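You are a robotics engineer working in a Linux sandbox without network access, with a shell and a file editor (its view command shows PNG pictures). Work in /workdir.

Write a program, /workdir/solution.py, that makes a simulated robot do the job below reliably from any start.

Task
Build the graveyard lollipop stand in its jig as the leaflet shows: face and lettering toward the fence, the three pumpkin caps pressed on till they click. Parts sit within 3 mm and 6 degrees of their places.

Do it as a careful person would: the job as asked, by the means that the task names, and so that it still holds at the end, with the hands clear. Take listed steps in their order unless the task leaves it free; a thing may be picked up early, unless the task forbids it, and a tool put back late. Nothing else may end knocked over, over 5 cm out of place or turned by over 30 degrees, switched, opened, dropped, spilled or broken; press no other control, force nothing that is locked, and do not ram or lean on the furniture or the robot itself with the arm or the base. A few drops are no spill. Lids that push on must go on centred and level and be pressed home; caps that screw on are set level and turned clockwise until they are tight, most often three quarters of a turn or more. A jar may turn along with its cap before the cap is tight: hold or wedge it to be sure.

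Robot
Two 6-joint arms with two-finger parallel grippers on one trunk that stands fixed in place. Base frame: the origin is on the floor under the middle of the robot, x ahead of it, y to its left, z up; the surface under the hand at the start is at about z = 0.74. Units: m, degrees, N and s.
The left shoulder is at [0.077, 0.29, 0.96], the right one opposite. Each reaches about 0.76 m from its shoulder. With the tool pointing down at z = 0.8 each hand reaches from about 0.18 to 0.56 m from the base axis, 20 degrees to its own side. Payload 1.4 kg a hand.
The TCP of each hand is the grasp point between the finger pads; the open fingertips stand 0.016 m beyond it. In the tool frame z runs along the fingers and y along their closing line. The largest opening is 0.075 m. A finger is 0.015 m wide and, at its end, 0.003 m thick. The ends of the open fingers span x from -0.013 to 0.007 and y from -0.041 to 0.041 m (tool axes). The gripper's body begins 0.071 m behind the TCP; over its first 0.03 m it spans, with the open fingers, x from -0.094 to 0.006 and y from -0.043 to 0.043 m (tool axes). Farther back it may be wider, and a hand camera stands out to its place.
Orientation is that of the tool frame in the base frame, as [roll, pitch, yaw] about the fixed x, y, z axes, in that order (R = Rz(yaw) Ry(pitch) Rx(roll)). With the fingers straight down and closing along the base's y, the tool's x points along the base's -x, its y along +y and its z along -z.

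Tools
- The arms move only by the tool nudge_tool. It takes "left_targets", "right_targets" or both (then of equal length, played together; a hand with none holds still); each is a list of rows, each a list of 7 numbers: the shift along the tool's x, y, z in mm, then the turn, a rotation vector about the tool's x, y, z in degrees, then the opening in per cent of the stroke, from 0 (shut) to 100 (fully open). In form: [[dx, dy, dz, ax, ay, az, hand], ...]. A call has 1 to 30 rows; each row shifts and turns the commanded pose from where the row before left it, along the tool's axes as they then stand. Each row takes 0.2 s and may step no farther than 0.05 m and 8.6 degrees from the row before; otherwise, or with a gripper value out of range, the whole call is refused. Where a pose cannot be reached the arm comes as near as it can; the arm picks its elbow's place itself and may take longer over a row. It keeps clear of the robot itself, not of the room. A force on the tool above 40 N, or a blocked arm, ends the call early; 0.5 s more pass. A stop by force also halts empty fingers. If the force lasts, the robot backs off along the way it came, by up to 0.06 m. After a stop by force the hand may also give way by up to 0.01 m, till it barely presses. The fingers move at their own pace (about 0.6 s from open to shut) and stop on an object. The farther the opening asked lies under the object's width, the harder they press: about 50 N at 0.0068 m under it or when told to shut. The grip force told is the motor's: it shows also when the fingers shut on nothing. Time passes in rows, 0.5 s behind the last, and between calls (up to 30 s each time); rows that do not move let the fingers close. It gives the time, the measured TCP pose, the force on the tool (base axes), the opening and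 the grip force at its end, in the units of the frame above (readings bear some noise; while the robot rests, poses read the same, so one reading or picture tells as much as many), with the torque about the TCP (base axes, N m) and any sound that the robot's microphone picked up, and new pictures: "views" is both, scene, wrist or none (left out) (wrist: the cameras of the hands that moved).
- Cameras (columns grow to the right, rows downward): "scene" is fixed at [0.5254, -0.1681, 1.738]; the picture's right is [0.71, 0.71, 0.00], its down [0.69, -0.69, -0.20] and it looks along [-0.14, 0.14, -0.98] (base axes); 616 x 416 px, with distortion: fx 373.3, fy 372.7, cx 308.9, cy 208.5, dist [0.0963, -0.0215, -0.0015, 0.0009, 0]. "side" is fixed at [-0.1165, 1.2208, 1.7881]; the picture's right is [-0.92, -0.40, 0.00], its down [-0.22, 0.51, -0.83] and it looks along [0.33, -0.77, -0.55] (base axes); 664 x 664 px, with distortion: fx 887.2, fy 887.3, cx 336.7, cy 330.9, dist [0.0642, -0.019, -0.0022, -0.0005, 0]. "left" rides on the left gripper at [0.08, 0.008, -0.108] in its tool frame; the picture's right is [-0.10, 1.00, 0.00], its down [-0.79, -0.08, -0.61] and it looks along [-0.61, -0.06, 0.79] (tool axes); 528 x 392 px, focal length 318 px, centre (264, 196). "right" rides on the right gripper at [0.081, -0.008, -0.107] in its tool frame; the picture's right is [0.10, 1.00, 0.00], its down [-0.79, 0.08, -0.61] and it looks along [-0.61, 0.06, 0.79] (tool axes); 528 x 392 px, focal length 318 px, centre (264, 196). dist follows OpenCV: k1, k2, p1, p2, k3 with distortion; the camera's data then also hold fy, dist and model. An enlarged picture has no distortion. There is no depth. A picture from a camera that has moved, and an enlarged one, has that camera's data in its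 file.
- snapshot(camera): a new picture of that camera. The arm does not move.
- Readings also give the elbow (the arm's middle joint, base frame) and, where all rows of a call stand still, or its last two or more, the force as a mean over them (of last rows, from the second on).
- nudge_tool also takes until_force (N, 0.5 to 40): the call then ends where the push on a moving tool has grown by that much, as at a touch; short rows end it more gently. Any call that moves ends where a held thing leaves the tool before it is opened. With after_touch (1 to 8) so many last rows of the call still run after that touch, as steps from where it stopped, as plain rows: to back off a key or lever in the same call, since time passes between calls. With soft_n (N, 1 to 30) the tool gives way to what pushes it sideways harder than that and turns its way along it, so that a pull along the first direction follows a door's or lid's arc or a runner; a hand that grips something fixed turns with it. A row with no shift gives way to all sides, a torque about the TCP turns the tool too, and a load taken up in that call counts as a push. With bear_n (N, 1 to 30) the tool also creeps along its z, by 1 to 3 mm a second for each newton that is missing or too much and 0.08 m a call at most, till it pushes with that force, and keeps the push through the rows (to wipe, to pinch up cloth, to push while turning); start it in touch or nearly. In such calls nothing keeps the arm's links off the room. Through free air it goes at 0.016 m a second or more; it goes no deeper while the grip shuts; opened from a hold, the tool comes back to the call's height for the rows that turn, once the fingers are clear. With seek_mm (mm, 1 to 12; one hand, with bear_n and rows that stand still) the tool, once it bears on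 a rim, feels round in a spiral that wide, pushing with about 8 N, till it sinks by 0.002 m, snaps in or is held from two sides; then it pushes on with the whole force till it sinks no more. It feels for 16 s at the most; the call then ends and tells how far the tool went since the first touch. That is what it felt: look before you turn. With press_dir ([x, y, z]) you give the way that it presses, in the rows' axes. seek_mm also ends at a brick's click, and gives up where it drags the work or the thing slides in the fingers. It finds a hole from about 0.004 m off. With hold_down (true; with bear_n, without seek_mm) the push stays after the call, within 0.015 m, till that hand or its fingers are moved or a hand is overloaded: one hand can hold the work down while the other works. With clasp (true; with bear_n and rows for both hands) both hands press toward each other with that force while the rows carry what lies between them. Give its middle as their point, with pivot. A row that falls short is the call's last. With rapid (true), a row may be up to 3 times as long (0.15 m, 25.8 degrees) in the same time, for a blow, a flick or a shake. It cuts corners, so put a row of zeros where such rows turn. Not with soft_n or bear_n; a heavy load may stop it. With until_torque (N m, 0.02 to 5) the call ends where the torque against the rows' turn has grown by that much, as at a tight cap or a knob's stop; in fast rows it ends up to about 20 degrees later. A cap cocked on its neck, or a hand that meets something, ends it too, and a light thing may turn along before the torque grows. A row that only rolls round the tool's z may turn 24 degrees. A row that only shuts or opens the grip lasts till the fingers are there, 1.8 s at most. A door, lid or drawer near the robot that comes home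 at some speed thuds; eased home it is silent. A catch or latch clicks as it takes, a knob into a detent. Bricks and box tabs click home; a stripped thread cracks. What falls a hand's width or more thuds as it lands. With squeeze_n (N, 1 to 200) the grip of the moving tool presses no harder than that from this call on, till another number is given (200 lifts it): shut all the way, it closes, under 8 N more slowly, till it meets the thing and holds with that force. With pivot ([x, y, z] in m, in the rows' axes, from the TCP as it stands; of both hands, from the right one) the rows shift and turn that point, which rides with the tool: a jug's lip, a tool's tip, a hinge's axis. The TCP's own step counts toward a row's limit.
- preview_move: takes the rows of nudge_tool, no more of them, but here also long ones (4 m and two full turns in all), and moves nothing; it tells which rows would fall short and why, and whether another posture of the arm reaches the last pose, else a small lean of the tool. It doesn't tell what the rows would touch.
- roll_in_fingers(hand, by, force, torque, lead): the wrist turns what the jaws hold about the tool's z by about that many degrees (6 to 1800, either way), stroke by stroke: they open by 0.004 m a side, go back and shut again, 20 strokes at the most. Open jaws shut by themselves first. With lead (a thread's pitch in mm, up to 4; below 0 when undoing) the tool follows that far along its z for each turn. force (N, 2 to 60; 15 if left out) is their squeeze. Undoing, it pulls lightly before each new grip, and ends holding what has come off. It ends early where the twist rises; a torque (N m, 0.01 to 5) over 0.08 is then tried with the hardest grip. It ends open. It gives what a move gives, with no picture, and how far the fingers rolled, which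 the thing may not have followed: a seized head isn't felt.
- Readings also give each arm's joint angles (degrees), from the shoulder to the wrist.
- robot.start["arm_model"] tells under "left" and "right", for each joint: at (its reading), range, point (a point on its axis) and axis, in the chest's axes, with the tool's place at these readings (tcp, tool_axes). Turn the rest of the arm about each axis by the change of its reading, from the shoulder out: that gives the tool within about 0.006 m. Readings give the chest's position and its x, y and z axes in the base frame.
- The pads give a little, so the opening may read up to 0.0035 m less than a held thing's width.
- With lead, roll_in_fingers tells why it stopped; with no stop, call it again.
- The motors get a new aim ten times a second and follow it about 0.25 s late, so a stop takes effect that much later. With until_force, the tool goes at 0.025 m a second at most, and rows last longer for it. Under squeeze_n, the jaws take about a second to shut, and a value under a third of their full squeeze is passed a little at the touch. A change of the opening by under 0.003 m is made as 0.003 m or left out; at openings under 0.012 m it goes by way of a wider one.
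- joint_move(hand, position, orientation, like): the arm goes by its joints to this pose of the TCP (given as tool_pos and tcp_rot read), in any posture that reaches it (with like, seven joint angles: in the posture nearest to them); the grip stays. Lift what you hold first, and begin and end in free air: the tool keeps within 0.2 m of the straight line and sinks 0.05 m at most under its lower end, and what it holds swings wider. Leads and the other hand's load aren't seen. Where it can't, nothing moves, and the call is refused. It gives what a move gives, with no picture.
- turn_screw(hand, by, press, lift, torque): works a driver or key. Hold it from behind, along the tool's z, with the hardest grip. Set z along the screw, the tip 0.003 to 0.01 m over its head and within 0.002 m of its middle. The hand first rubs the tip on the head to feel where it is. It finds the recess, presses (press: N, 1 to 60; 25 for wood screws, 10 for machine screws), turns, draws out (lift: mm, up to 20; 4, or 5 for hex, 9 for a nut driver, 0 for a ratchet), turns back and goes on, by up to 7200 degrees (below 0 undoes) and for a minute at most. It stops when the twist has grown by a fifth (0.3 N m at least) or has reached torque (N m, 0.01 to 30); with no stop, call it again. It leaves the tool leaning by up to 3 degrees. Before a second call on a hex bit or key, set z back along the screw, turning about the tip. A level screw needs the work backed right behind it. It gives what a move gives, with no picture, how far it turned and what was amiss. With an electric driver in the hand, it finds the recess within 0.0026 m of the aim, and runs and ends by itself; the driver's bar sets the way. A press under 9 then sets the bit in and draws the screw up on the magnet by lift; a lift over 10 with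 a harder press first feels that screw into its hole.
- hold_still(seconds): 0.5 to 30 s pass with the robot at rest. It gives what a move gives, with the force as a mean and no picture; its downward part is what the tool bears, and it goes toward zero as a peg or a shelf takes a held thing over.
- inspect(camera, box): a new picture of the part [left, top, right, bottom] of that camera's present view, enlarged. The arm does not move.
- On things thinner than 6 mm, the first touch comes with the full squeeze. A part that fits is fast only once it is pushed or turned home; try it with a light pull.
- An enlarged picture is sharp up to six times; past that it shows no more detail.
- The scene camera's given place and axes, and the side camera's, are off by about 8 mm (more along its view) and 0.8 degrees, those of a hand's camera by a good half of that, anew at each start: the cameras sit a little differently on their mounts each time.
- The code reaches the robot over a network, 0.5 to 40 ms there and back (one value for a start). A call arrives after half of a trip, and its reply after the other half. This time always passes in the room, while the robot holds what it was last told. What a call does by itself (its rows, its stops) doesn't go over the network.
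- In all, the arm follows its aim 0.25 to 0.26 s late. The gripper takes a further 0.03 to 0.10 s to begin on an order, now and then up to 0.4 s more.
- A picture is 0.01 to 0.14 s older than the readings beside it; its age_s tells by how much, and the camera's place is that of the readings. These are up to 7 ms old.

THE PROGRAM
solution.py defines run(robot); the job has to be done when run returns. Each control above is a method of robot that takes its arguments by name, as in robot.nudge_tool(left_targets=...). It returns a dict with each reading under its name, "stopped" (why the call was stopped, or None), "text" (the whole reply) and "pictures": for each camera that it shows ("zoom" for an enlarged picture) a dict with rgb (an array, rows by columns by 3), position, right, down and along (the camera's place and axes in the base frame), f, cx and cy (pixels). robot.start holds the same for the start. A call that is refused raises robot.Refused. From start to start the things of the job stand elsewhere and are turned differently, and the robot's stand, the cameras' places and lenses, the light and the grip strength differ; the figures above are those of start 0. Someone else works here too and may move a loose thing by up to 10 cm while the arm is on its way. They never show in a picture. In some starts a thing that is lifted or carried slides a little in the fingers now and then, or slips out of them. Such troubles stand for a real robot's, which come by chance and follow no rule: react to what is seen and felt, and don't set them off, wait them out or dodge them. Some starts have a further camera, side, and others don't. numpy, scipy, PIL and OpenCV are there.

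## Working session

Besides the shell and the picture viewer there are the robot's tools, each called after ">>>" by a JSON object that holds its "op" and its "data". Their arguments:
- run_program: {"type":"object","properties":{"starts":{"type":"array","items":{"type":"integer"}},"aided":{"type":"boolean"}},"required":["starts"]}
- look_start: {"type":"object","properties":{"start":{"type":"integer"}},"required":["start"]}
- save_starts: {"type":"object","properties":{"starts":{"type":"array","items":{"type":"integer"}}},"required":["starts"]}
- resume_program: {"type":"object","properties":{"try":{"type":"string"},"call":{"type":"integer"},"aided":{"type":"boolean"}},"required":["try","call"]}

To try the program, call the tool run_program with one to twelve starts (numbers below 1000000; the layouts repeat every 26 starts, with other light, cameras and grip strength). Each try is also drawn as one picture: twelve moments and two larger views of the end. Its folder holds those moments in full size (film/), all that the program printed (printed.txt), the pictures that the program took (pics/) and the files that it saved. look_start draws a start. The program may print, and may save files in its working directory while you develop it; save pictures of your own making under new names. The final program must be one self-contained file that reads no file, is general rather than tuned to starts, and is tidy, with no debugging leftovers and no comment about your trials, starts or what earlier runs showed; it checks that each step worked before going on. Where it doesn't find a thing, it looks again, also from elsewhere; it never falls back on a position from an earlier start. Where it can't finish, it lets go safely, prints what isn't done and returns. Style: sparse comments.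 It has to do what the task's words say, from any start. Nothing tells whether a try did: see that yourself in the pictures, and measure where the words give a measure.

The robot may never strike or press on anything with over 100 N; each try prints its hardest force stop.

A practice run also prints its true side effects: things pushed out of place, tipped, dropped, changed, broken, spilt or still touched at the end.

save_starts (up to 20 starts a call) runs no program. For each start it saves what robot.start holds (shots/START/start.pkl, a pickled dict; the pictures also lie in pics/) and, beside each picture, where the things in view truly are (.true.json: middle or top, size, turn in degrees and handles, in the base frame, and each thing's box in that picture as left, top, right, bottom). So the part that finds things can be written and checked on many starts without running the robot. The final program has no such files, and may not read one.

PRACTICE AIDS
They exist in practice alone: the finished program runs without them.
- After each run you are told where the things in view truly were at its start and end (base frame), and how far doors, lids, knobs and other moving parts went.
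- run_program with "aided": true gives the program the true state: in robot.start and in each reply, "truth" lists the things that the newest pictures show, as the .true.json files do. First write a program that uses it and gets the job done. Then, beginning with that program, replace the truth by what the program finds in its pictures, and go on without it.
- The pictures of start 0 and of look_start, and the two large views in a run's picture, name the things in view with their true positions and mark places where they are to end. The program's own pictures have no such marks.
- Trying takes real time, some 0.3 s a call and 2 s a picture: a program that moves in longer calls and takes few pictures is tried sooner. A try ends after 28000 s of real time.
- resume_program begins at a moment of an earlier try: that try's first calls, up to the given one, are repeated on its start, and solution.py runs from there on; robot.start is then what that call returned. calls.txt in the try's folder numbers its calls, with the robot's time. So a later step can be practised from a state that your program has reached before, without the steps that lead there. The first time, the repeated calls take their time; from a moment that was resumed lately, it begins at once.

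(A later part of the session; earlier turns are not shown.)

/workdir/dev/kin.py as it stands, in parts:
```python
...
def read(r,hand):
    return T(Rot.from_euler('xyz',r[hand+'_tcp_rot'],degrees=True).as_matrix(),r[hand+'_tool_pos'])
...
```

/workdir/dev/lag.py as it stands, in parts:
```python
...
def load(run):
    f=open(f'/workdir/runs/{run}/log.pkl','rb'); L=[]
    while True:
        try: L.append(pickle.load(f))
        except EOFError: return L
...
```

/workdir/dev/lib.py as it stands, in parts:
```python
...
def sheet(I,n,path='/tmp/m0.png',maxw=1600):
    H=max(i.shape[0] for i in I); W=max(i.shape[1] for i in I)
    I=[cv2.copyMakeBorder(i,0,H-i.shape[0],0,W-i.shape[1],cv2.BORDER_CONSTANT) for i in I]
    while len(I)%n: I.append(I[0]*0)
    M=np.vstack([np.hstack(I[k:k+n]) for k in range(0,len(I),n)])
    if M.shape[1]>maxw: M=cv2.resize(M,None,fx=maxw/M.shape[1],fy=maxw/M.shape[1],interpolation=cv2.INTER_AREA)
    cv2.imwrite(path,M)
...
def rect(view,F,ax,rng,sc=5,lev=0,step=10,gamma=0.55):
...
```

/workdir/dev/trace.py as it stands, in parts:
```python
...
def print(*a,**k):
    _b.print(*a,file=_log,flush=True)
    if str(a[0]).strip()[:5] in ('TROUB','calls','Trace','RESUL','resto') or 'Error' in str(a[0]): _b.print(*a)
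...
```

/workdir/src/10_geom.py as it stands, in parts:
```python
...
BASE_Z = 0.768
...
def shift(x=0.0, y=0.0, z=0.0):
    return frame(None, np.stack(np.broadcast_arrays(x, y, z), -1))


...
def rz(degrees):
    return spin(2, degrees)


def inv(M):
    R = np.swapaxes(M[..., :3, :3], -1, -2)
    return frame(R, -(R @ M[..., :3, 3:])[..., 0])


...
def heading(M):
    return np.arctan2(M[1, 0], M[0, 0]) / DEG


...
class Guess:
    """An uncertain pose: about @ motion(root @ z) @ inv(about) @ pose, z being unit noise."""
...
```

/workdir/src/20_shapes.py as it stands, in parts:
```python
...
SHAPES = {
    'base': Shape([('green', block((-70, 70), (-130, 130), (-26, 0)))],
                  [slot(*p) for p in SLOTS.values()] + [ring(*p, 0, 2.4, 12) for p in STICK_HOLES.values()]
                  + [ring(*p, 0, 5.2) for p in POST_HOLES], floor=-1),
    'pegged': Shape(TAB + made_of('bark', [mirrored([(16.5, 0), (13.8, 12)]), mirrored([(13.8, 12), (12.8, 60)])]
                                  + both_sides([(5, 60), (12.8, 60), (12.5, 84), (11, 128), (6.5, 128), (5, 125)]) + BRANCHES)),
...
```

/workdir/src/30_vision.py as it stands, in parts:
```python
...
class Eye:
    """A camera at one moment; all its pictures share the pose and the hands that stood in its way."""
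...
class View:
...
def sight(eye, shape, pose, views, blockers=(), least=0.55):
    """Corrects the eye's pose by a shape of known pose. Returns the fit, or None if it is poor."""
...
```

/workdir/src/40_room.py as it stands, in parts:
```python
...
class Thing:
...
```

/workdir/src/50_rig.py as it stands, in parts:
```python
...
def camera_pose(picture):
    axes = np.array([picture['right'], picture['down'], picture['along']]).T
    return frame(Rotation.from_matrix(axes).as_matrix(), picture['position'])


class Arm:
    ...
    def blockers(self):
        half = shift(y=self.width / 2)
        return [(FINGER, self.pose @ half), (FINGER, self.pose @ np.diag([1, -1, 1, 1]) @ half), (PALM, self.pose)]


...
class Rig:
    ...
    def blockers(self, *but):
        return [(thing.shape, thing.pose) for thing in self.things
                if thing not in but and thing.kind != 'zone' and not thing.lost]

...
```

View /tmp/m0.png

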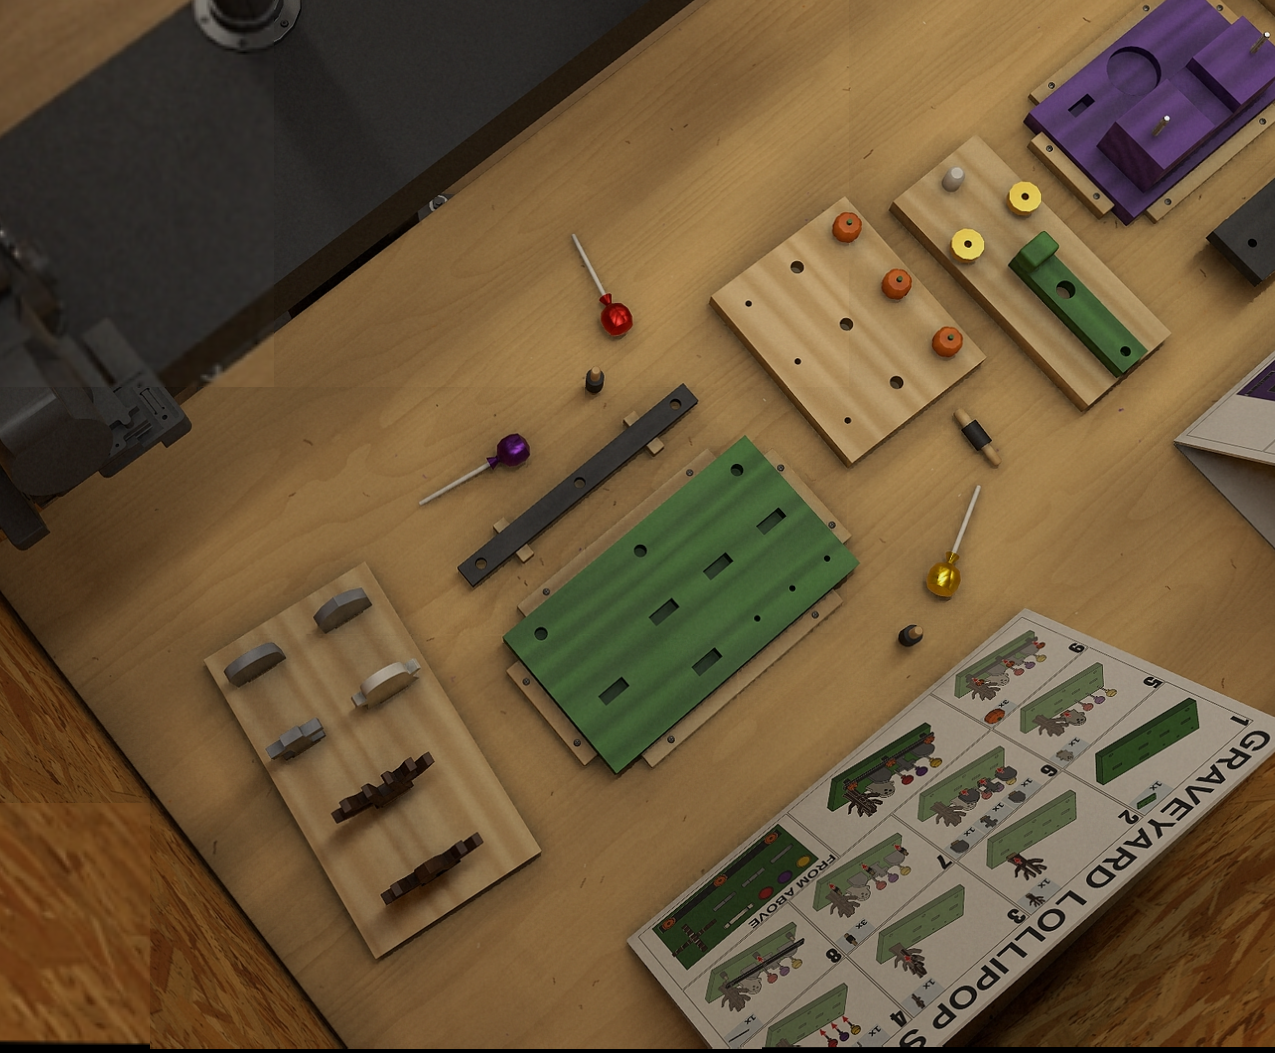

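>>> {"op": "run_program", "data": {"starts": [0,1,2,3,4,5,7,8,10,11,13,14]}}

```text
start 0: the program ran to its end; ended at 194 s after 90 calls; force stops 0; side effects: none; picture: runs/023_start0/film.png
truly, at the start (base frame, m): pegged tree half middle [0.513, -0.289, 0.816], turned -101.0 degrees; forked tree half middle [0.579, -0.302, 0.817], turned -101.0 degrees; round gravestone middle [0.368, -0.301, 0.782], turned -101.0 degrees; cross gravestone middle [0.436, -0.315, 0.788], turned -101.0 degrees; pointed gravestone middle [0.383, -0.223, 0.786], turned -101.0 degrees; plywood ghost middle [0.452, -0.236, 0.796], turned -101.0 degrees; fence post middle [0.65, 0.058, 0.768], turned 169.0 degrees; fence post middle [0.199, 0.049, 0.768], turned -145.0 degrees; fence post middle [0.6, 0.112, 0.768], turned 70.0 degrees; fence rail middle [0.33, -0.042, 0.756], turned -118.0 degrees; yellow ball lollipop middle [0.2, 0.219, 0.748], turned -161.0 degrees; purple ball lollipop middle [0.625, -0.036, 0.748], turned 20.0 degrees; red ball lollipop middle [0.361, 0.11, 0.748], turned -96.0 degrees; pumpkin cap middle [0.404, 0.293, 0.771], turned -95.0 degrees; pumpkin cap middle [0.468, 0.288, 0.771], turned -95.0 degrees; pumpkin cap middle [0.533, 0.282, 0.771], turned -95.0 degrees
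truly, at the end (base frame, m): pegged tree half middle [0.513, -0.289, 0.816], turned -101.0 degrees; forked tree half middle [0.579, -0.302, 0.817], turned -101.0 degrees; round gravestone middle [0.368, -0.301, 0.782], turned -101.0 degrees; cross gravestone middle [0.436, -0.315, 0.788], turned -101.0 degrees; pointed gravestone middle [0.383, -0.223, 0.786], turned -101.0 degrees; plywood ghost middle [0.452, -0.236, 0.796], turned -101.0 degrees; fence post middle [0.65, 0.058, 0.768], turned 169.0 degrees; fence post middle [0.199, 0.049, 0.768], turned -145.0 degrees; fence post middle [0.6, 0.112, 0.768], turned 70.0 degrees; fence rail middle [0.33, -0.042, 0.756], turned -118.0 degrees; yellow ball lollipop middle [0.2, 0.219, 0.748], turned -161.0 degrees; purple ball lollipop middle [0.625, -0.036, 0.748], turned 20.0 degrees; red ball lollipop middle [0.361, 0.11, 0.748], turned -96.0 degrees; pumpkin cap middle [0.404, 0.293, 0.771], turned -95.0 degrees; pumpkin cap middle [0.468, 0.288, 0.771], turned -95.0 degrees; pumpkin cap middle [0.533, 0.282, 0.771], turned -95.0 degrees
calls 90 real 153 in calls 143

start 1: the program ran to its end; ended at 228 s after 101 calls; force stops 0; side effects: none; picture: runs/023_start1/film.png
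truly, at the start (base frame, m): pegged tree half middle [0.452, -0.39, 0.816], turned -87.0 degrees; forked tree half middle [0.52, -0.386, 0.817], turned -87.0 degrees; round gravestone middle [0.314, -0.439, 0.782], turned -87.0 degrees; cross gravestone middle [0.384, -0.434, 0.788], turned -87.0 degrees; pointed gravestone middle [0.31, -0.359, 0.786], turned -87.0 degrees; plywood ghost middle [0.379, -0.355, 0.796], turned -87.0 degrees; fence post middle [0.269, -0.121, 0.768], turned -66.0 degrees; fence post middle [0.603, -0.067, 0.768], turned -179.0 degrees; fence post middle [0.624, -0.156, 0.768], turned 122.0 degrees; fence rail middle [0.349, -0.167, 0.756], turned -76.0 degrees; yellow ball lollipop middle [0.613, 0.104, 0.748], turned -101.0 degrees; purple ball lollipop middle [0.25, 0.193, 0.748], turned 70.0 degrees; red ball lollipop middle [0.337, 0.003, 0.748], turned 98.0 degrees; pumpkin cap middle [0.379, 0.174, 0.771], turned -90.0 degrees; pumpkin cap middle [0.444, 0.174, 0.771], turned -90.0 degrees; pumpkin cap middle [0.509, 0.174, 0.771], turned -90.0 degrees
truly, at the end (base frame, m): pegged tree half middle [0.452, -0.39, 0.816], turned -87.0 degrees; forked tree half middle [0.52, -0.386, 0.817], turned -87.0 degrees; round gravestone middle [0.314, -0.439, 0.782], turned -87.0 degrees; cross gravestone middle [0.384, -0.434, 0.788], turned -87.0 degrees; pointed gravestone middle [0.31, -0.359, 0.786], turned -87.0 degrees; plywood ghost middle [0.379, -0.355, 0.796], turned -87.0 degrees; fence post middle [0.269, -0.121, 0.768], turned -66.0 degrees; fence post middle [0.603, -0.067, 0.768], turned -179.0 degrees; fence post middle [0.624, -0.156, 0.768], turned 122.0 degrees; fence rail middle [0.349, -0.167, 0.756],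 turned -76.0 degrees; yellow ball lollipop middle [0.613, 0.104, 0.748], turned -101.0 degrees; purple ball lollipop middle [0.25, 0.193, 0.748], turned 70.0 degrees; red ball lollipop middle [0.337, 0.003, 0.748], turned 98.0 degrees; pumpkin cap middle [0.379, 0.174, 0.771], turned -90.0 degrees; pumpkin cap middle [0.444, 0.174, 0.771], turned -90.0 degrees; pumpkin cap middle [0.509, 0.174, 0.771], turned -90.0 degrees
calls 101 real 172 in calls 163

start 2: the program ran to its end; ended at 209 s after 96 calls; force stops 0; side effects: none; picture: runs/023_start2/film.png
truly, at the start (base frame, m): pegged tree half middle [0.565, -0.381, 0.816], turned -93.0 degrees; forked tree half middle [0.633, -0.384, 0.817], turned -93.0 degrees; round gravestone middle [0.423, -0.414, 0.782], turned -93.0 degrees; cross gravestone middle [0.493, -0.417, 0.788], turned -93.0 degrees; pointed gravestone middle [0.427, -0.334, 0.786], turned -93.0 degrees; plywood ghost middle [0.497, -0.338, 0.796], turned -93.0 degrees; fence post middle [0.638, 0.163, 0.768], turned -25.0 degrees; fence post middle [0.727, 0.242, 0.768], turned 159.0 degrees; fence post middle [0.681, 0.228, 0.768], turned 67.0 degrees; fence rail middle [0.428, -0.106, 0.756], turned -94.0 degrees; yellow ball lollipop middle [0.684, 0.075, 0.748], turned -36.0 degrees; purple ball lollipop middle [0.315, 0.151, 0.748], turned -125.0 degrees; red ball lollipop middle [0.369, -0.221, 0.748], turned -178.0 degrees; pumpkin cap middle [0.429, 0.224, 0.771], turned -90.0 degrees; pumpkin cap middle [0.494, 0.224, 0.771], turned -90.0 degrees; pumpkin cap middle [0.559, 0.224, 0.771], turned -90.0 degrees
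truly, at the end (base frame, m): pegged tree half middle [0.565, -0.381, 0.816], turned -93.0 degrees; forked tree half middle [0.633, -0.384, 0.817], turned -93.0 degrees; round gravestone middle [0.423, -0.414, 0.782], turned -93.0 degrees; cross gravestone middle [0.493, -0.417, 0.788], turned -93.0 degrees; pointed gravestone middle [0.427, -0.334, 0.786], turned -93.0 degrees; plywood ghost middle [0.497, -0.338, 0.796], turned -93.0 degrees; fence post middle [0.638, 0.163, 0.768], turned -25.0 degrees; fence post middle [0.727, 0.242, 0.768], turned 159.0 degrees; fence post middle [0.681, 0.228, 0.768], turned 67.0 degrees; fence rail middle [0.428, -0.106, 0.756], turned -94.0 degrees; yellow ball lollipop middle [0.684, 0.075, 0.748], turned -36.0 degrees; purple ball lollipop middle [0.315, 0.151, 0.748], turned -125.0 degrees; red ball lollipop middle [0.369, -0.221, 0.748], turned -178.0 degrees; pumpkin cap middle [0.429, 0.224, 0.771], turned -90.0 degrees; pumpkin cap middle [0.494, 0.224, 0.771], turned -90.0 degrees; pumpkin cap middle [0.559, 0.224, 0.771], turned -90.0 degrees
calls 96 real 169 in calls 159

start 3: the program ran to its end; ended at 217 s after 94 calls; force stops 0; side effects: none; picture: runs/023_start3/film.png
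truly, at the start (base frame, m): pegged tree half middle [0.56, -0.38, 0.816], turned -88.0 degrees; forked tree half middle [0.628, -0.378, 0.817], turned -88.0 degrees; round gravestone middle [0.421, -0.423, 0.782], turned -88.0 degrees; cross gravestone middle [0.491, -0.422, 0.788], turned -88.0 degrees; pointed gravestone middle [0.419, -0.344, 0.786], turned -88.0 degrees; plywood ghost middle [0.489, -0.342, 0.796], turned -88.0 degrees; fence post middle [0.263, 0.248, 0.768], turned -112.0 degrees; fence post middle [0.733, 0.091, 0.768], turned -108.0 degrees; fence post middle [0.712, 0.194, 0.768], turned 66.0 degrees; fence rail middle [0.436, -0.118, 0.756], turned -89.0 degrees; yellow ball lollipop middle [0.389, -0.044, 0.748], turned -42.0 degrees; purple ball lollipop middle [0.308, -0.171, 0.748], turned -94.0 degrees; red ball lollipop middle [0.363, -0.102, 0.748], turned 108.0 degrees; pumpkin cap middle [0.391, 0.209, 0.771], turned -88.0 degrees; pumpkin cap middle [0.455, 0.211, 0.771], turned -88.0 degrees; pumpkin cap middle [0.52, 0.213, 0.771], turned -88.0 degrees
truly, at the end (base frame, m): pegged tree half middle [0.56, -0.38, 0.816], turned -88.0 degrees; forked tree half middle [0.628, -0.378, 0.817], turned -88.0 degrees; round gravestone middle [0.421, -0.423, 0.782], turned -88.0 degrees; cross gravestone middle [0.491, -0.422, 0.788], turned -88.0 degrees; pointed gravestone middle [0.419, -0.344, 0.786], turned -88.0 degrees; plywood ghost middle [0.489, -0.342, 0.796], turned -88.0 degrees; fence post middle [0.263, 0.248, 0.768], turned -112.0 degrees; fence post middle [0.733, 0.091, 0.768], turned -108.0 degrees; fence post middle [0.712, 0.194, 0.768], turned 66.0 degrees; fence rail middle [0.436, -0.118, 0.756],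 turned -89.0 degrees; yellow ball lollipop middle [0.389, -0.044, 0.748], turned -42.0 degrees; purple ball lollipop middle [0.308, -0.171, 0.748], turned -94.0 degrees; red ball lollipop middle [0.363, -0.102, 0.748], turned 108.0 degrees; pumpkin cap middle [0.391, 0.209, 0.771], turned -88.0 degrees; pumpkin cap middle [0.455, 0.211, 0.771], turned -88.0 degrees; pumpkin cap middle [0.52, 0.213, 0.771], turned -88.0 degrees
calls 94 real 172 in calls 162

start 4: the program ran to its end; ended at 201 s after 89 calls; force stops 0; side effects: none; picture: runs/023_start4/film.png
truly, at the start (base frame, m): pegged tree half middle [0.616, -0.364, 0.816], turned -93.0 degrees; forked tree half middle [0.684, -0.367, 0.817], turned -93.0 degrees; round gravestone middle [0.475, -0.397, 0.782], turned -93.0 degrees; cross gravestone middle [0.545, -0.4, 0.788], turned -93.0 degrees; pointed gravestone middle [0.478, -0.317, 0.786], turned -93.0 degrees; plywood ghost middle [0.548, -0.321, 0.796], turned -93.0 degrees; fence post middle [0.42, -0.113, 0.768], turned 100.0 degrees; fence post middle [0.369, -0.055, 0.768], turned -16.0 degrees; fence post middle [0.736, 0.014, 0.768], turned -140.0 degrees; fence rail middle [0.48, -0.094, 0.756], turned -88.0 degrees; yellow ball lollipop middle [0.332, 0.049, 0.748], turned 67.0 degrees; purple ball lollipop middle [0.761, 0.187, 0.748], turned 40.0 degrees; red ball lollipop middle [0.429, 0.037, 0.748], turned -146.0 degrees; pumpkin cap middle [0.479, 0.224, 0.771], turned -90.0 degrees; pumpkin cap middle [0.544, 0.224, 0.771], turned -90.0 degrees; pumpkin cap middle [0.609, 0.224, 0.771], turned -90.0 degrees
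truly, at the end (base frame, m): pegged tree half middle [0.616, -0.364, 0.816], turned -93.0 degrees; forked tree half middle [0.684, -0.367, 0.817], turned -93.0 degrees; round gravestone middle [0.475, -0.397, 0.782], turned -93.0 degrees; cross gravestone middle [0.545, -0.4, 0.788], turned -93.0 degrees; pointed gravestone middle [0.478, -0.317, 0.786], turned -93.0 degrees; plywood ghost middle [0.548, -0.321, 0.796], turned -93.0 degrees; fence post middle [0.42, -0.113, 0.768], turned 100.0 degrees; fence post middle [0.369, -0.055, 0.768], turned -16.0 degrees; fence post middle [0.736, 0.014, 0.768], turned -140.0 degrees; fence rail middle [0.48, -0.094, 0.756], turned -88.0 degrees; yellow ball lollipop middle [0.332, 0.049, 0.748], turned 67.0 degrees; purple ball lollipop middle [0.761, 0.187, 0.748], turned 40.0 degrees; red ball lollipop middle [0.429, 0.037, 0.748], turned -146.0 degrees; pumpkin cap middle [0.479, 0.224, 0.771], turned -90.0 degrees; pumpkin cap middle [0.544, 0.224, 0.771], turned -90.0 degrees; pumpkin cap middle [0.609, 0.224, 0.771], turned -90.0 degrees
calls 89 real 153 in calls 144

start 5: the program ran to its end; ended at 202 s after 90 calls; force stops 0; side effects: none; picture: runs/023_start5/film.png
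truly, at the start (base frame, m): pegged tree half middle [0.557, -0.302, 0.816], turned -84.0 degrees; forked tree half middle [0.625, -0.295, 0.817], turned -84.0 degrees; round gravestone middle [0.422, -0.356, 0.782], turned -84.0 degrees; cross gravestone middle [0.492, -0.349, 0.788], turned -84.0 degrees; pointed gravestone middle [0.414, -0.276, 0.786], turned -84.0 degrees; plywood ghost middle [0.484, -0.269, 0.796], turned -84.0 degrees; fence post middle [0.359, 0.128, 0.768], turned 43.0 degrees; fence post middle [0.628, 0.232, 0.768], turned -83.0 degrees; fence post middle [0.433, 0.118, 0.768], turned 118.0 degrees; fence rail middle [0.435, -0.046, 0.756], turned -86.0 degrees; yellow ball lollipop middle [0.34, 0.069, 0.748], turned -101.0 degrees; purple ball lollipop middle [0.701, 0.196, 0.748], turned 148.0 degrees; red ball lollipop middle [0.323, -0.127, 0.748], turned 114.0 degrees; pumpkin cap middle [0.429, 0.274, 0.771], turned -90.0 degrees; pumpkin cap middle [0.494, 0.274, 0.771], turned -90.0 degrees; pumpkin cap middle [0.559, 0.274, 0.771], turned -90.0 degrees
truly, at the end (base frame, m): pegged tree half middle [0.557, -0.302, 0.816], turned -84.0 degrees; forked tree half middle [0.625, -0.295, 0.817], turned -84.0 degrees; round gravestone middle [0.422, -0.356, 0.782], turned -84.0 degrees; cross gravestone middle [0.492, -0.349, 0.788], turned -84.0 degrees; pointed gravestone middle [0.414, -0.276, 0.786], turned -84.0 degrees; plywood ghost middle [0.484, -0.269, 0.796], turned -84.0 degrees; fence post middle [0.359, 0.128, 0.768], turned 43.0 degrees; fence post middle [0.628, 0.232, 0.768], turned -83.0 degrees; fence post middle [0.433, 0.118, 0.768], turned 118.0 degrees; fence rail middle [0.435, -0.046, 0.756], turned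 -86.0 degrees; yellow ball lollipop middle [0.34, 0.069, 0.748], turned -101.0 degrees; purple ball lollipop middle [0.701, 0.196, 0.748], turned 148.0 degrees; red ball lollipop middle [0.323, -0.127, 0.748], turned 114.0 degrees; pumpkin cap middle [0.429, 0.274, 0.771], turned -90.0 degrees; pumpkin cap middle [0.494, 0.274, 0.771], turned -90.0 degrees; pumpkin cap middle [0.559, 0.274, 0.771], turned -90.0 degrees
calls 90 real 160 in calls 150

start 7: the program ran to its end; ended at 205 s after 92 calls; force stops 0; side effects: none; picture: runs/023_start7/film.png
truly, at the start (base frame, m): pegged tree half middle [0.53, -0.331, 0.816], turned -97.0 degrees; forked tree half middle [0.598, -0.339, 0.817], turned -97.0 degrees; round gravestone middle [0.386, -0.353, 0.782], turned -97.0 degrees; cross gravestone middle [0.456, -0.362, 0.788], turned -97.0 degrees; pointed gravestone middle [0.396, -0.274, 0.786], turned -97.0 degrees; plywood ghost middle [0.465, -0.282, 0.796], turned -97.0 degrees; fence post middle [0.6, 0.181, 0.768], turned 179.0 degrees; fence post middle [0.359, 0.124, 0.768], turned 20.0 degrees; fence post middle [0.689, 0.038, 0.768], turned 138.0 degrees; fence rail middle [0.424, -0.083, 0.756], turned -89.0 degrees; yellow ball lollipop middle [0.621, 0.096, 0.748], turned 116.0 degrees; purple ball lollipop middle [0.66, 0.187, 0.748], turned -64.0 degrees; red ball lollipop middle [0.329, 0.037, 0.748], turned 45.0 degrees; pumpkin cap middle [0.429, 0.224, 0.771], turned -90.0 degrees; pumpkin cap middle [0.494, 0.224, 0.771], turned -90.0 degrees; pumpkin cap middle [0.559, 0.224, 0.771], turned -90.0 degrees
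truly, at the end (base frame, m): pegged tree half middle [0.53, -0.331, 0.816], turned -97.0 degrees; forked tree half middle [0.598, -0.339, 0.817], turned -97.0 degrees; round gravestone middle [0.386, -0.353, 0.782], turned -97.0 degrees; cross gravestone middle [0.456, -0.362, 0.788], turned -97.0 degrees; pointed gravestone middle [0.396, -0.274, 0.786], turned -97.0 degrees; plywood ghost middle [0.465, -0.282, 0.796], turned -97.0 degrees; fence post middle [0.6, 0.181, 0.768], turned 179.0 degrees; fence post middle [0.359, 0.124, 0.768], turned 20.0 degrees; fence post middle [0.689, 0.038, 0.768], turned 138.0 degrees; fence rail middle [0.424, -0.083, 0.756], turned -89.0 degrees; yellow ball lollipop middle [0.621, 0.096, 0.748], turned 116.0 degrees; purple ball lollipop middle [0.66, 0.187, 0.748], turned -64.0 degrees; red ball lollipop middle [0.329, 0.037, 0.748], turned 45.0 degrees; pumpkin cap middle [0.429, 0.224, 0.771], turned -90.0 degrees; pumpkin cap middle [0.494, 0.224, 0.771], turned -90.0 degrees; pumpkin cap middle [0.559, 0.224, 0.771], turned -90.0 degrees
calls 92 real 153 in calls 144

start 8: the program ran to its end; ended at 215 s after 95 calls; force stops 0; side effects: none; picture: runs/023_start8/film.png
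truly, at the start (base frame, m): pegged tree half middle [0.551, -0.314, 0.816], turned -100.0 degrees; forked tree half middle [0.618, -0.326, 0.817], turned -100.0 degrees; round gravestone middle [0.406, -0.329, 0.782], turned -100.0 degrees; cross gravestone middle [0.475, -0.341, 0.788], turned -100.0 degrees; pointed gravestone middle [0.42, -0.25, 0.786], turned -100.0 degrees; plywood ghost middle [0.489, -0.262, 0.796], turned -100.0 degrees; fence post middle [0.323, -0.031, 0.768], turned 158.0 degrees; fence post middle [0.372, 0.045, 0.768], turned -68.0 degrees; fence post middle [0.46, 0.081, 0.768], turned 7.0 degrees; fence rail middle [0.443, -0.063, 0.756], turned -73.0 degrees; yellow ball lollipop middle [0.321, 0.185, 0.748], turned 66.0 degrees; purple ball lollipop middle [0.717, -0.001, 0.748], turned 161.0 degrees; red ball lollipop middle [0.716, 0.126, 0.748], turned -172.0 degrees; pumpkin cap middle [0.479, 0.274, 0.771], turned -90.0 degrees; pumpkin cap middle [0.544, 0.274, 0.771], turned -90.0 degrees; pumpkin cap middle [0.609, 0.274, 0.771], turned -90.0 degrees
truly, at the end (base frame, m): pegged tree half middle [0.551, -0.314, 0.816], turned -100.0 degrees; forked tree half middle [0.618, -0.326, 0.817], turned -100.0 degrees; round gravestone middle [0.406, -0.329, 0.782], turned -100.0 degrees; cross gravestone middle [0.475, -0.341, 0.788], turned -100.0 degrees; pointed gravestone middle [0.42, -0.25, 0.786], turned -100.0 degrees; plywood ghost middle [0.489, -0.262, 0.796], turned -100.0 degrees; fence post middle [0.323, -0.031, 0.768], turned 158.0 degrees; fence post middle [0.372, 0.045, 0.768], turned -68.0 degrees; fence post middle [0.46, 0.081, 0.768], turned 7.0 degrees; fence rail middle [0.443, -0.063, 0.756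], turned -73.0 degrees; yellow ball lollipop middle [0.321, 0.185, 0.748], turned 66.0 degrees; purple ball lollipop middle [0.717, -0.001, 0.748], turned 161.0 degrees; red ball lollipop middle [0.716, 0.126, 0.748], turned -172.0 degrees; pumpkin cap middle [0.479, 0.274, 0.771], turned -90.0 degrees; pumpkin cap middle [0.544, 0.274, 0.771], turned -90.0 degrees; pumpkin cap middle [0.609, 0.274, 0.771], turned -90.0 degrees
calls 95 real 161 in calls 151

start 10: the program ran to its end; ended at 207 s after 93 calls; force stops 0; side effects: none; picture: runs/023_start10/film.png
truly, at the start (base frame, m): pegged tree half middle [0.479, -0.4, 0.816], turned -96.0 degrees; forked tree half middle [0.547, -0.406, 0.817], turned -96.0 degrees; round gravestone middle [0.336, -0.425, 0.782], turned -96.0 degrees; cross gravestone middle [0.405, -0.432, 0.788], turned -96.0 degrees; pointed gravestone middle [0.344, -0.346, 0.786], turned -96.0 degrees; plywood ghost middle [0.413, -0.353, 0.796], turned -96.0 degrees; fence post middle [0.589, 0.026, 0.768], turned 167.0 degrees; fence post middle [0.43, 0.013, 0.768], turned 172.0 degrees; fence post middle [0.678, -0.065, 0.768], turned 15.0 degrees; fence rail middle [0.417, -0.166, 0.756], turned -78.0 degrees; yellow ball lollipop middle [0.313, -0.012, 0.748], turned -98.0 degrees; purple ball lollipop middle [0.365, 0.086, 0.748], turned 9.0 degrees; red ball lollipop middle [0.373, -0.227, 0.748], turned 144.0 degrees; pumpkin cap middle [0.509, 0.181, 0.771], turned -88.0 degrees; pumpkin cap middle [0.574, 0.183, 0.771], turned -88.0 degrees; pumpkin cap middle [0.639, 0.185, 0.771], turned -88.0 degrees
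truly, at the end (base frame, m): pegged tree half middle [0.479, -0.4, 0.816], turned -96.0 degrees; forked tree half middle [0.547, -0.406, 0.817], turned -96.0 degrees; round gravestone middle [0.336, -0.425, 0.782], turned -96.0 degrees; cross gravestone middle [0.405, -0.432, 0.788], turned -96.0 degrees; pointed gravestone middle [0.344, -0.346, 0.786], turned -96.0 degrees; plywood ghost middle [0.413, -0.353, 0.796], turned -96.0 degrees; fence post middle [0.589, 0.026, 0.768], turned 167.0 degrees; fence post middle [0.43, 0.013, 0.768], turned 172.0 degrees; fence post middle [0.678, -0.065, 0.768], turned 15.0 degrees; fence rail middle [0.417, -0.166, 0.756], turned -78.0 degrees; yellow ball lollipop middle [0.313, -0.012, 0.748], turned -98.0 degrees; purple ball lollipop middle [0.365, 0.086, 0.748], turned 9.0 degrees; red ball lollipop middle [0.373, -0.227, 0.748], turned 144.0 degrees; pumpkin cap middle [0.509, 0.181, 0.771], turned -88.0 degrees; pumpkin cap middle [0.574, 0.183, 0.771], turned -88.0 degrees; pumpkin cap middle [0.639, 0.185, 0.771], turned -88.0 degrees
calls 93 real 161 in calls 153

start 11: the program ran to its end; ended at 206 s after 93 calls; force stops 0; side effects: none; picture: runs/023_start11/film.png
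truly, at the start (base frame, m): pegged tree half middle [0.525, -0.378, 0.816], turned -104.0 degrees; forked tree half middle [0.591, -0.394, 0.817], turned -104.0 degrees; round gravestone middle [0.379, -0.381, 0.782], turned -104.0 degrees; cross gravestone middle [0.447, -0.399, 0.788], turned -104.0 degrees; pointed gravestone middle [0.399, -0.304, 0.786], turned -104.0 degrees; plywood ghost middle [0.467, -0.321, 0.796], turned -104.0 degrees; fence post middle [0.631, 0.079, 0.768], turned 56.0 degrees; fence post middle [0.315, 0.023, 0.768], turned -134.0 degrees; fence post middle [0.608, 0.146, 0.768], turned -122.0 degrees; fence rail middle [0.362, -0.086, 0.756], turned -95.0 degrees; yellow ball lollipop middle [0.206, 0.158, 0.748], turned -61.0 degrees; purple ball lollipop middle [0.344, 0.078, 0.748], turned 85.0 degrees; red ball lollipop middle [0.599, 0.047, 0.763], turned 51.0 degrees; pumpkin cap middle [0.379, 0.224, 0.771], turned -90.0 degrees; pumpkin cap middle [0.444, 0.224, 0.771], turned -90.0 degrees; pumpkin cap middle [0.509, 0.224, 0.771], turned -90.0 degrees
truly, at the end (base frame, m): pegged tree half middle [0.525, -0.378, 0.816], turned -104.0 degrees; forked tree half middle [0.591, -0.394, 0.817], turned -104.0 degrees; round gravestone middle [0.379, -0.381, 0.782], turned -104.0 degrees; cross gravestone middle [0.447, -0.399, 0.788], turned -104.0 degrees; pointed gravestone middle [0.399, -0.304, 0.786], turned -104.0 degrees; plywood ghost middle [0.467, -0.321, 0.796], turned -104.0 degrees; fence post middle [0.631, 0.079, 0.768], turned 56.0 degrees; fence post middle [0.315, 0.023, 0.768], turned -134.0 degrees; fence post middle [0.608, 0.146, 0.768], turned -122.0 degrees; fence rail middle [0.362, -0.086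, 0.756], turned -95.0 degrees; yellow ball lollipop middle [0.206, 0.158, 0.748], turned -61.0 degrees; purple ball lollipop middle [0.344, 0.078, 0.748], turned 85.0 degrees; red ball lollipop middle [0.599, 0.047, 0.763], turned 51.0 degrees; pumpkin cap middle [0.379, 0.224, 0.771], turned -90.0 degrees; pumpkin cap middle [0.444, 0.224, 0.771], turned -90.0 degrees; pumpkin cap middle [0.509, 0.224, 0.771], turned -90.0 degrees
calls 93 real 163 in calls 154

start 13: the program ran to its end; ended at 205 s after 92 calls; force stops 0; side effects: none; picture: runs/023_start13/film.png
truly, at the start (base frame, m): pegged tree half middle [0.546, -0.364, 0.816], turned -97.0 degrees; forked tree half middle [0.614, -0.372, 0.817], turned -97.0 degrees; round gravestone middle [0.402, -0.386, 0.782], turned -97.0 degrees; cross gravestone middle [0.472, -0.395, 0.788], turned -97.0 degrees; pointed gravestone middle [0.412, -0.307, 0.786], turned -97.0 degrees; plywood ghost middle [0.481, -0.315, 0.796], turned -97.0 degrees; fence post middle [0.431, 0.029, 0.768], turned -167.0 degrees; fence post middle [0.44, 0.157, 0.768], turned 84.0 degrees; fence post middle [0.728, 0.194, 0.768], turned -150.0 degrees; fence rail middle [0.473, -0.085, 0.756], turned -90.0 degrees; yellow ball lollipop middle [0.301, 0.052, 0.748], turned 134.0 degrees; purple ball lollipop middle [0.718, -0.052, 0.752], turned 50.0 degrees; red ball lollipop middle [0.382, -0.087, 0.748], turned -110.0 degrees; pumpkin cap middle [0.524, 0.214, 0.771], turned -90.0 degrees; pumpkin cap middle [0.589, 0.214, 0.771], turned -90.0 degrees; pumpkin cap middle [0.654, 0.214, 0.771], turned -90.0 degrees
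truly, at the end (base frame, m): pegged tree half middle [0.546, -0.364, 0.816], turned -97.0 degrees; forked tree half middle [0.614, -0.372, 0.817], turned -97.0 degrees; round gravestone middle [0.402, -0.386, 0.782], turned -97.0 degrees; cross gravestone middle [0.472, -0.395, 0.788], turned -97.0 degrees; pointed gravestone middle [0.412, -0.307, 0.786], turned -97.0 degrees; plywood ghost middle [0.481, -0.315, 0.796], turned -97.0 degrees; fence post middle [0.431, 0.029, 0.768], turned -167.0 degrees; fence post middle [0.44, 0.157, 0.768], turned 84.0 degrees; fence post middle [0.728, 0.194, 0.768], turned -150.0 degrees; fence rail middle [0.473, -0.085, 0.756], turned -90.0 degrees; yellow ball lollipop middle [0.301, 0.052, 0.748], turned 134.0 degrees; purple ball lollipop middle [0.718, -0.052, 0.752], turned 50.0 degrees; red ball lollipop middle [0.382, -0.087, 0.748], turned -110.0 degrees; pumpkin cap middle [0.524, 0.214, 0.771], turned -90.0 degrees; pumpkin cap middle [0.589, 0.214, 0.771], turned -90.0 degrees; pumpkin cap middle [0.654, 0.214, 0.771], turned -90.0 degrees
calls 92 real 166 in calls 156

start 14: the program ran to its end; ended at 211 s after 92 calls; force stops 0; side effects: none; picture: runs/023_start14/film.png
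truly, at the start (base frame, m): pegged tree half middle [0.587, -0.34, 0.816], turned -74.0 degrees; forked tree half middle [0.652, -0.32, 0.817], turned -74.0 degrees; round gravestone middle [0.464, -0.418, 0.782], turned -74.0 degrees; cross gravestone middle [0.531, -0.398, 0.788], turned -74.0 degrees; pointed gravestone middle [0.441, -0.341, 0.786], turned -74.0 degrees; plywood ghost middle [0.508, -0.321, 0.796], turned -74.0 degrees; fence post middle [0.467, 0.177, 0.748], turned -113.0 degrees; fence post middle [0.418, -0.015, 0.768], turned 166.0 degrees; fence post middle [0.462, 0.063, 0.768], turned -90.0 degrees; fence rail middle [0.479, -0.099, 0.756], turned -95.0 degrees; yellow ball lollipop middle [0.361, 0.195, 0.748], turned 68.0 degrees; purple ball lollipop middle [0.366, 0.073, 0.748], turned 67.0 degrees; red ball lollipop middle [0.346, -0.062, 0.748], turned 87.0 degrees; pumpkin cap middle [0.563, 0.236, 0.771], turned -109.0 degrees; pumpkin cap middle [0.624, 0.214, 0.771], turned -109.0 degrees; pumpkin cap middle [0.685, 0.193, 0.771], turned -109.0 degrees
truly, at the end (base frame, m): pegged tree half middle [0.587, -0.34, 0.816], turned -74.0 degrees; forked tree half middle [0.652, -0.32, 0.817], turned -74.0 degrees; round gravestone middle [0.464, -0.418, 0.782], turned -74.0 degrees; cross gravestone middle [0.531, -0.398, 0.788], turned -74.0 degrees; pointed gravestone middle [0.441, -0.341, 0.786], turned -74.0 degrees; plywood ghost middle [0.508, -0.321, 0.796], turned -74.0 degrees; fence post middle [0.467, 0.177, 0.748], turned -113.0 degrees; fence post middle [0.418, -0.015, 0.768], turned 166.0 degrees; fence post middle [0.462, 0.063, 0.768], turned -90.0 degrees; fence rail middle [0.479, -0.099, 0.756],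 turned -95.0 degrees; yellow ball lollipop middle [0.361, 0.195, 0.748], turned 68.0 degrees; purple ball lollipop middle [0.366, 0.073, 0.748], turned 67.0 degrees; red ball lollipop middle [0.346, -0.062, 0.748], turned 87.0 degrees; pumpkin cap middle [0.563, 0.236, 0.771], turned -109.0 degrees; pumpkin cap middle [0.624, 0.214, 0.771], turned -109.0 degrees; pumpkin cap middle [0.685, 0.193, 0.771], turned -109.0 degrees
calls 92 real 166 in calls 156
```

```bash
cd /workdir
cat > dev/sv.py <<'E'
exec(open('/workdir/dev/lib.py').read())
LAY=pickle.load(open('/workdir/dev/layouts.pkl','rb')); SV=[0,1,2,3,4,5,6,7,8,10,11,13,14]
def rundir(s): return _g.glob(f'/workdir/runs/02[23]_start{s}')[0]
def scene(s):
    pic,m,bal,fb,arms=pickle.load(open(rundir(s)+'/scene.pkl','rb')); base=pickle.load(open(rundir(s)+'/bal.pkl','rb'))[1]
    bl=[]
    for h,q,w in arms:
        a=Arm(h); a.read=q; a.width=w; bl+=a.blockers()
    eye=Eye(Guess(camera_pose(pic),8,0.8),bal,bl); eye.guess=Guess(base@inv(fb)@camera_pose(pic),(3,3,8),0.6)
    wide,v=View(pic,eye),View(m,eye); f=sight(eye,SHAPES['base'],base,[v])
    D=base@inv(shift(*LAY[s]['base'][:2,3],BASE_Z)); truth=[Thing(k,D@M) for k,M in map(truepose,LAY[s]['truth'])]
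    return wide,v,base,truth,f
E
cat > /tmp/a.py <<'E'
exec(open('/workdir/dev/sv.py').read())
I=[]
for s in SV[1:]:
    w,v,b,T,f=scene(s); print(s,round(f.support,2),end='; ')
    im=rect(v,b,(1,0),((450,-450),(330,-370)),0.44,-28,1000,0.8); cv2.putText(im,str(s),(5,300),0,0.7,(255,255,255),2); I.append(im)
sheet(I,4)
E
python3 /tmp/a.py
```

```text
1 1.0; 2 0.99; 3 1.0; 4 1.0; 5 1.0; 6 1.0; 7 0.99; 8 1.0; 10 0.99; 11 0.94; 13 0.99; 14 1.0; 
```

View /tmp/m0.png

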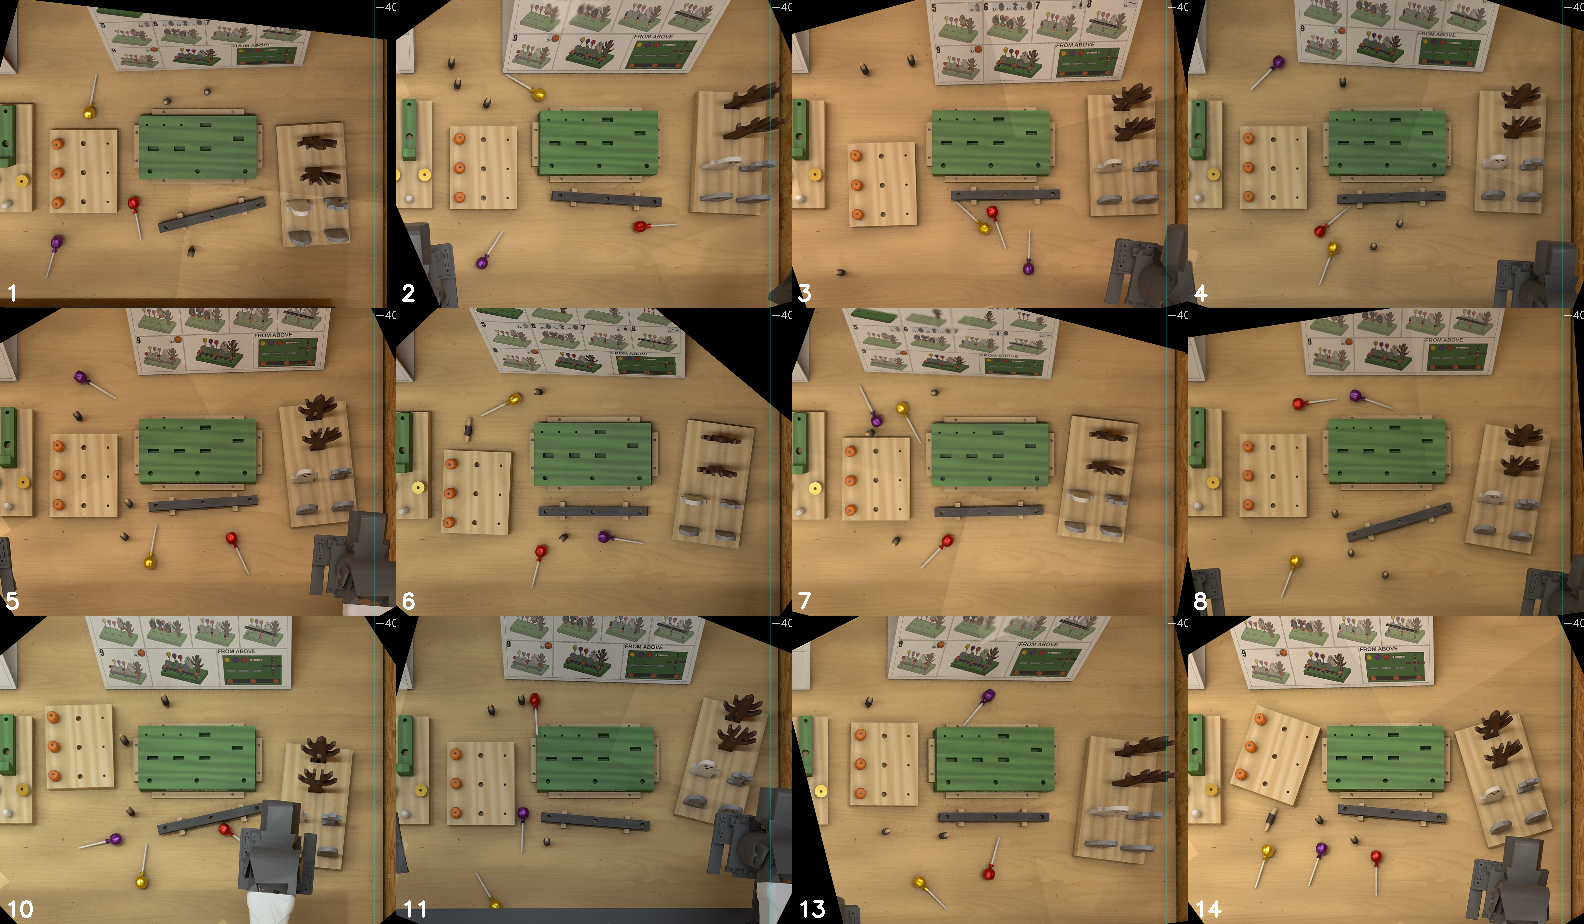

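```bash
cd /workdir && cat > /tmp/a.py <<'E'
exec(open('/workdir/dev/sv.py').read())
print([ (s,LAY[s]['cam'][:3,3].round(2).tolist()) for s in range(16)])
w,v,b,T,f=scene(6); P={t.kind:t.pose for t in T}; caps=[t.pose for t in T if t.kind=='cap']
fl=lambda M:shift(*M[:2,3],0.76)@rz(heading(M))
I=[rect(v,fl(P['pegged']),(1,0),((90,-90),(120,-190)),2.4,0,20,0.8),rect(v,fl(caps[1]),(1,0),((40,-150),(110,-110)),2.4,0,20,0.8),rect(v,fl(P['rail']),(0,1),((-40,40),(135,-135)),2.4,-8,10,0.8),rect(v,b,(0,1),((-100,100),(160,-160)),2.4,-14,10,0.8)]
H=max(i.shape[0] for i in I); cv2.imwrite('/tmp/m0.png',np.hstack([cv2.copyMakeBorder(i,0,H-i.shape[0],0,4,cv2.BORDER_CONSTANT) for i in I]))
E
python3 /tmp/a.py
```

```text
[(0, [0.53, -0.17, 1.73]), (1, [0.67, -0.2, 1.75]), (2, [0.29, 0.29, 1.77]), (3, [0.24, -0.07, 1.82]), (4, [0.21, -0.03, 2.14]), (5, [0.15, -0.13, 2.12]), (6, [0.64, -0.26, 2.07]), (7, [0.71, -0.13, 2.13]), (8, [0.21, 0.01, 2.16]), (9, [0.26, 0.21, 1.79]), (10, [0.06, -0.33, 2.12]), (11, [0.1, 0.01, 2.07]), (12, [0.58, 0.22, 2.16]), (13, [0.37, 0.32, 1.77]), (14, [0.13, -0.2, 2.12]), (15, [0.33, -0.12, 1.78])]
```

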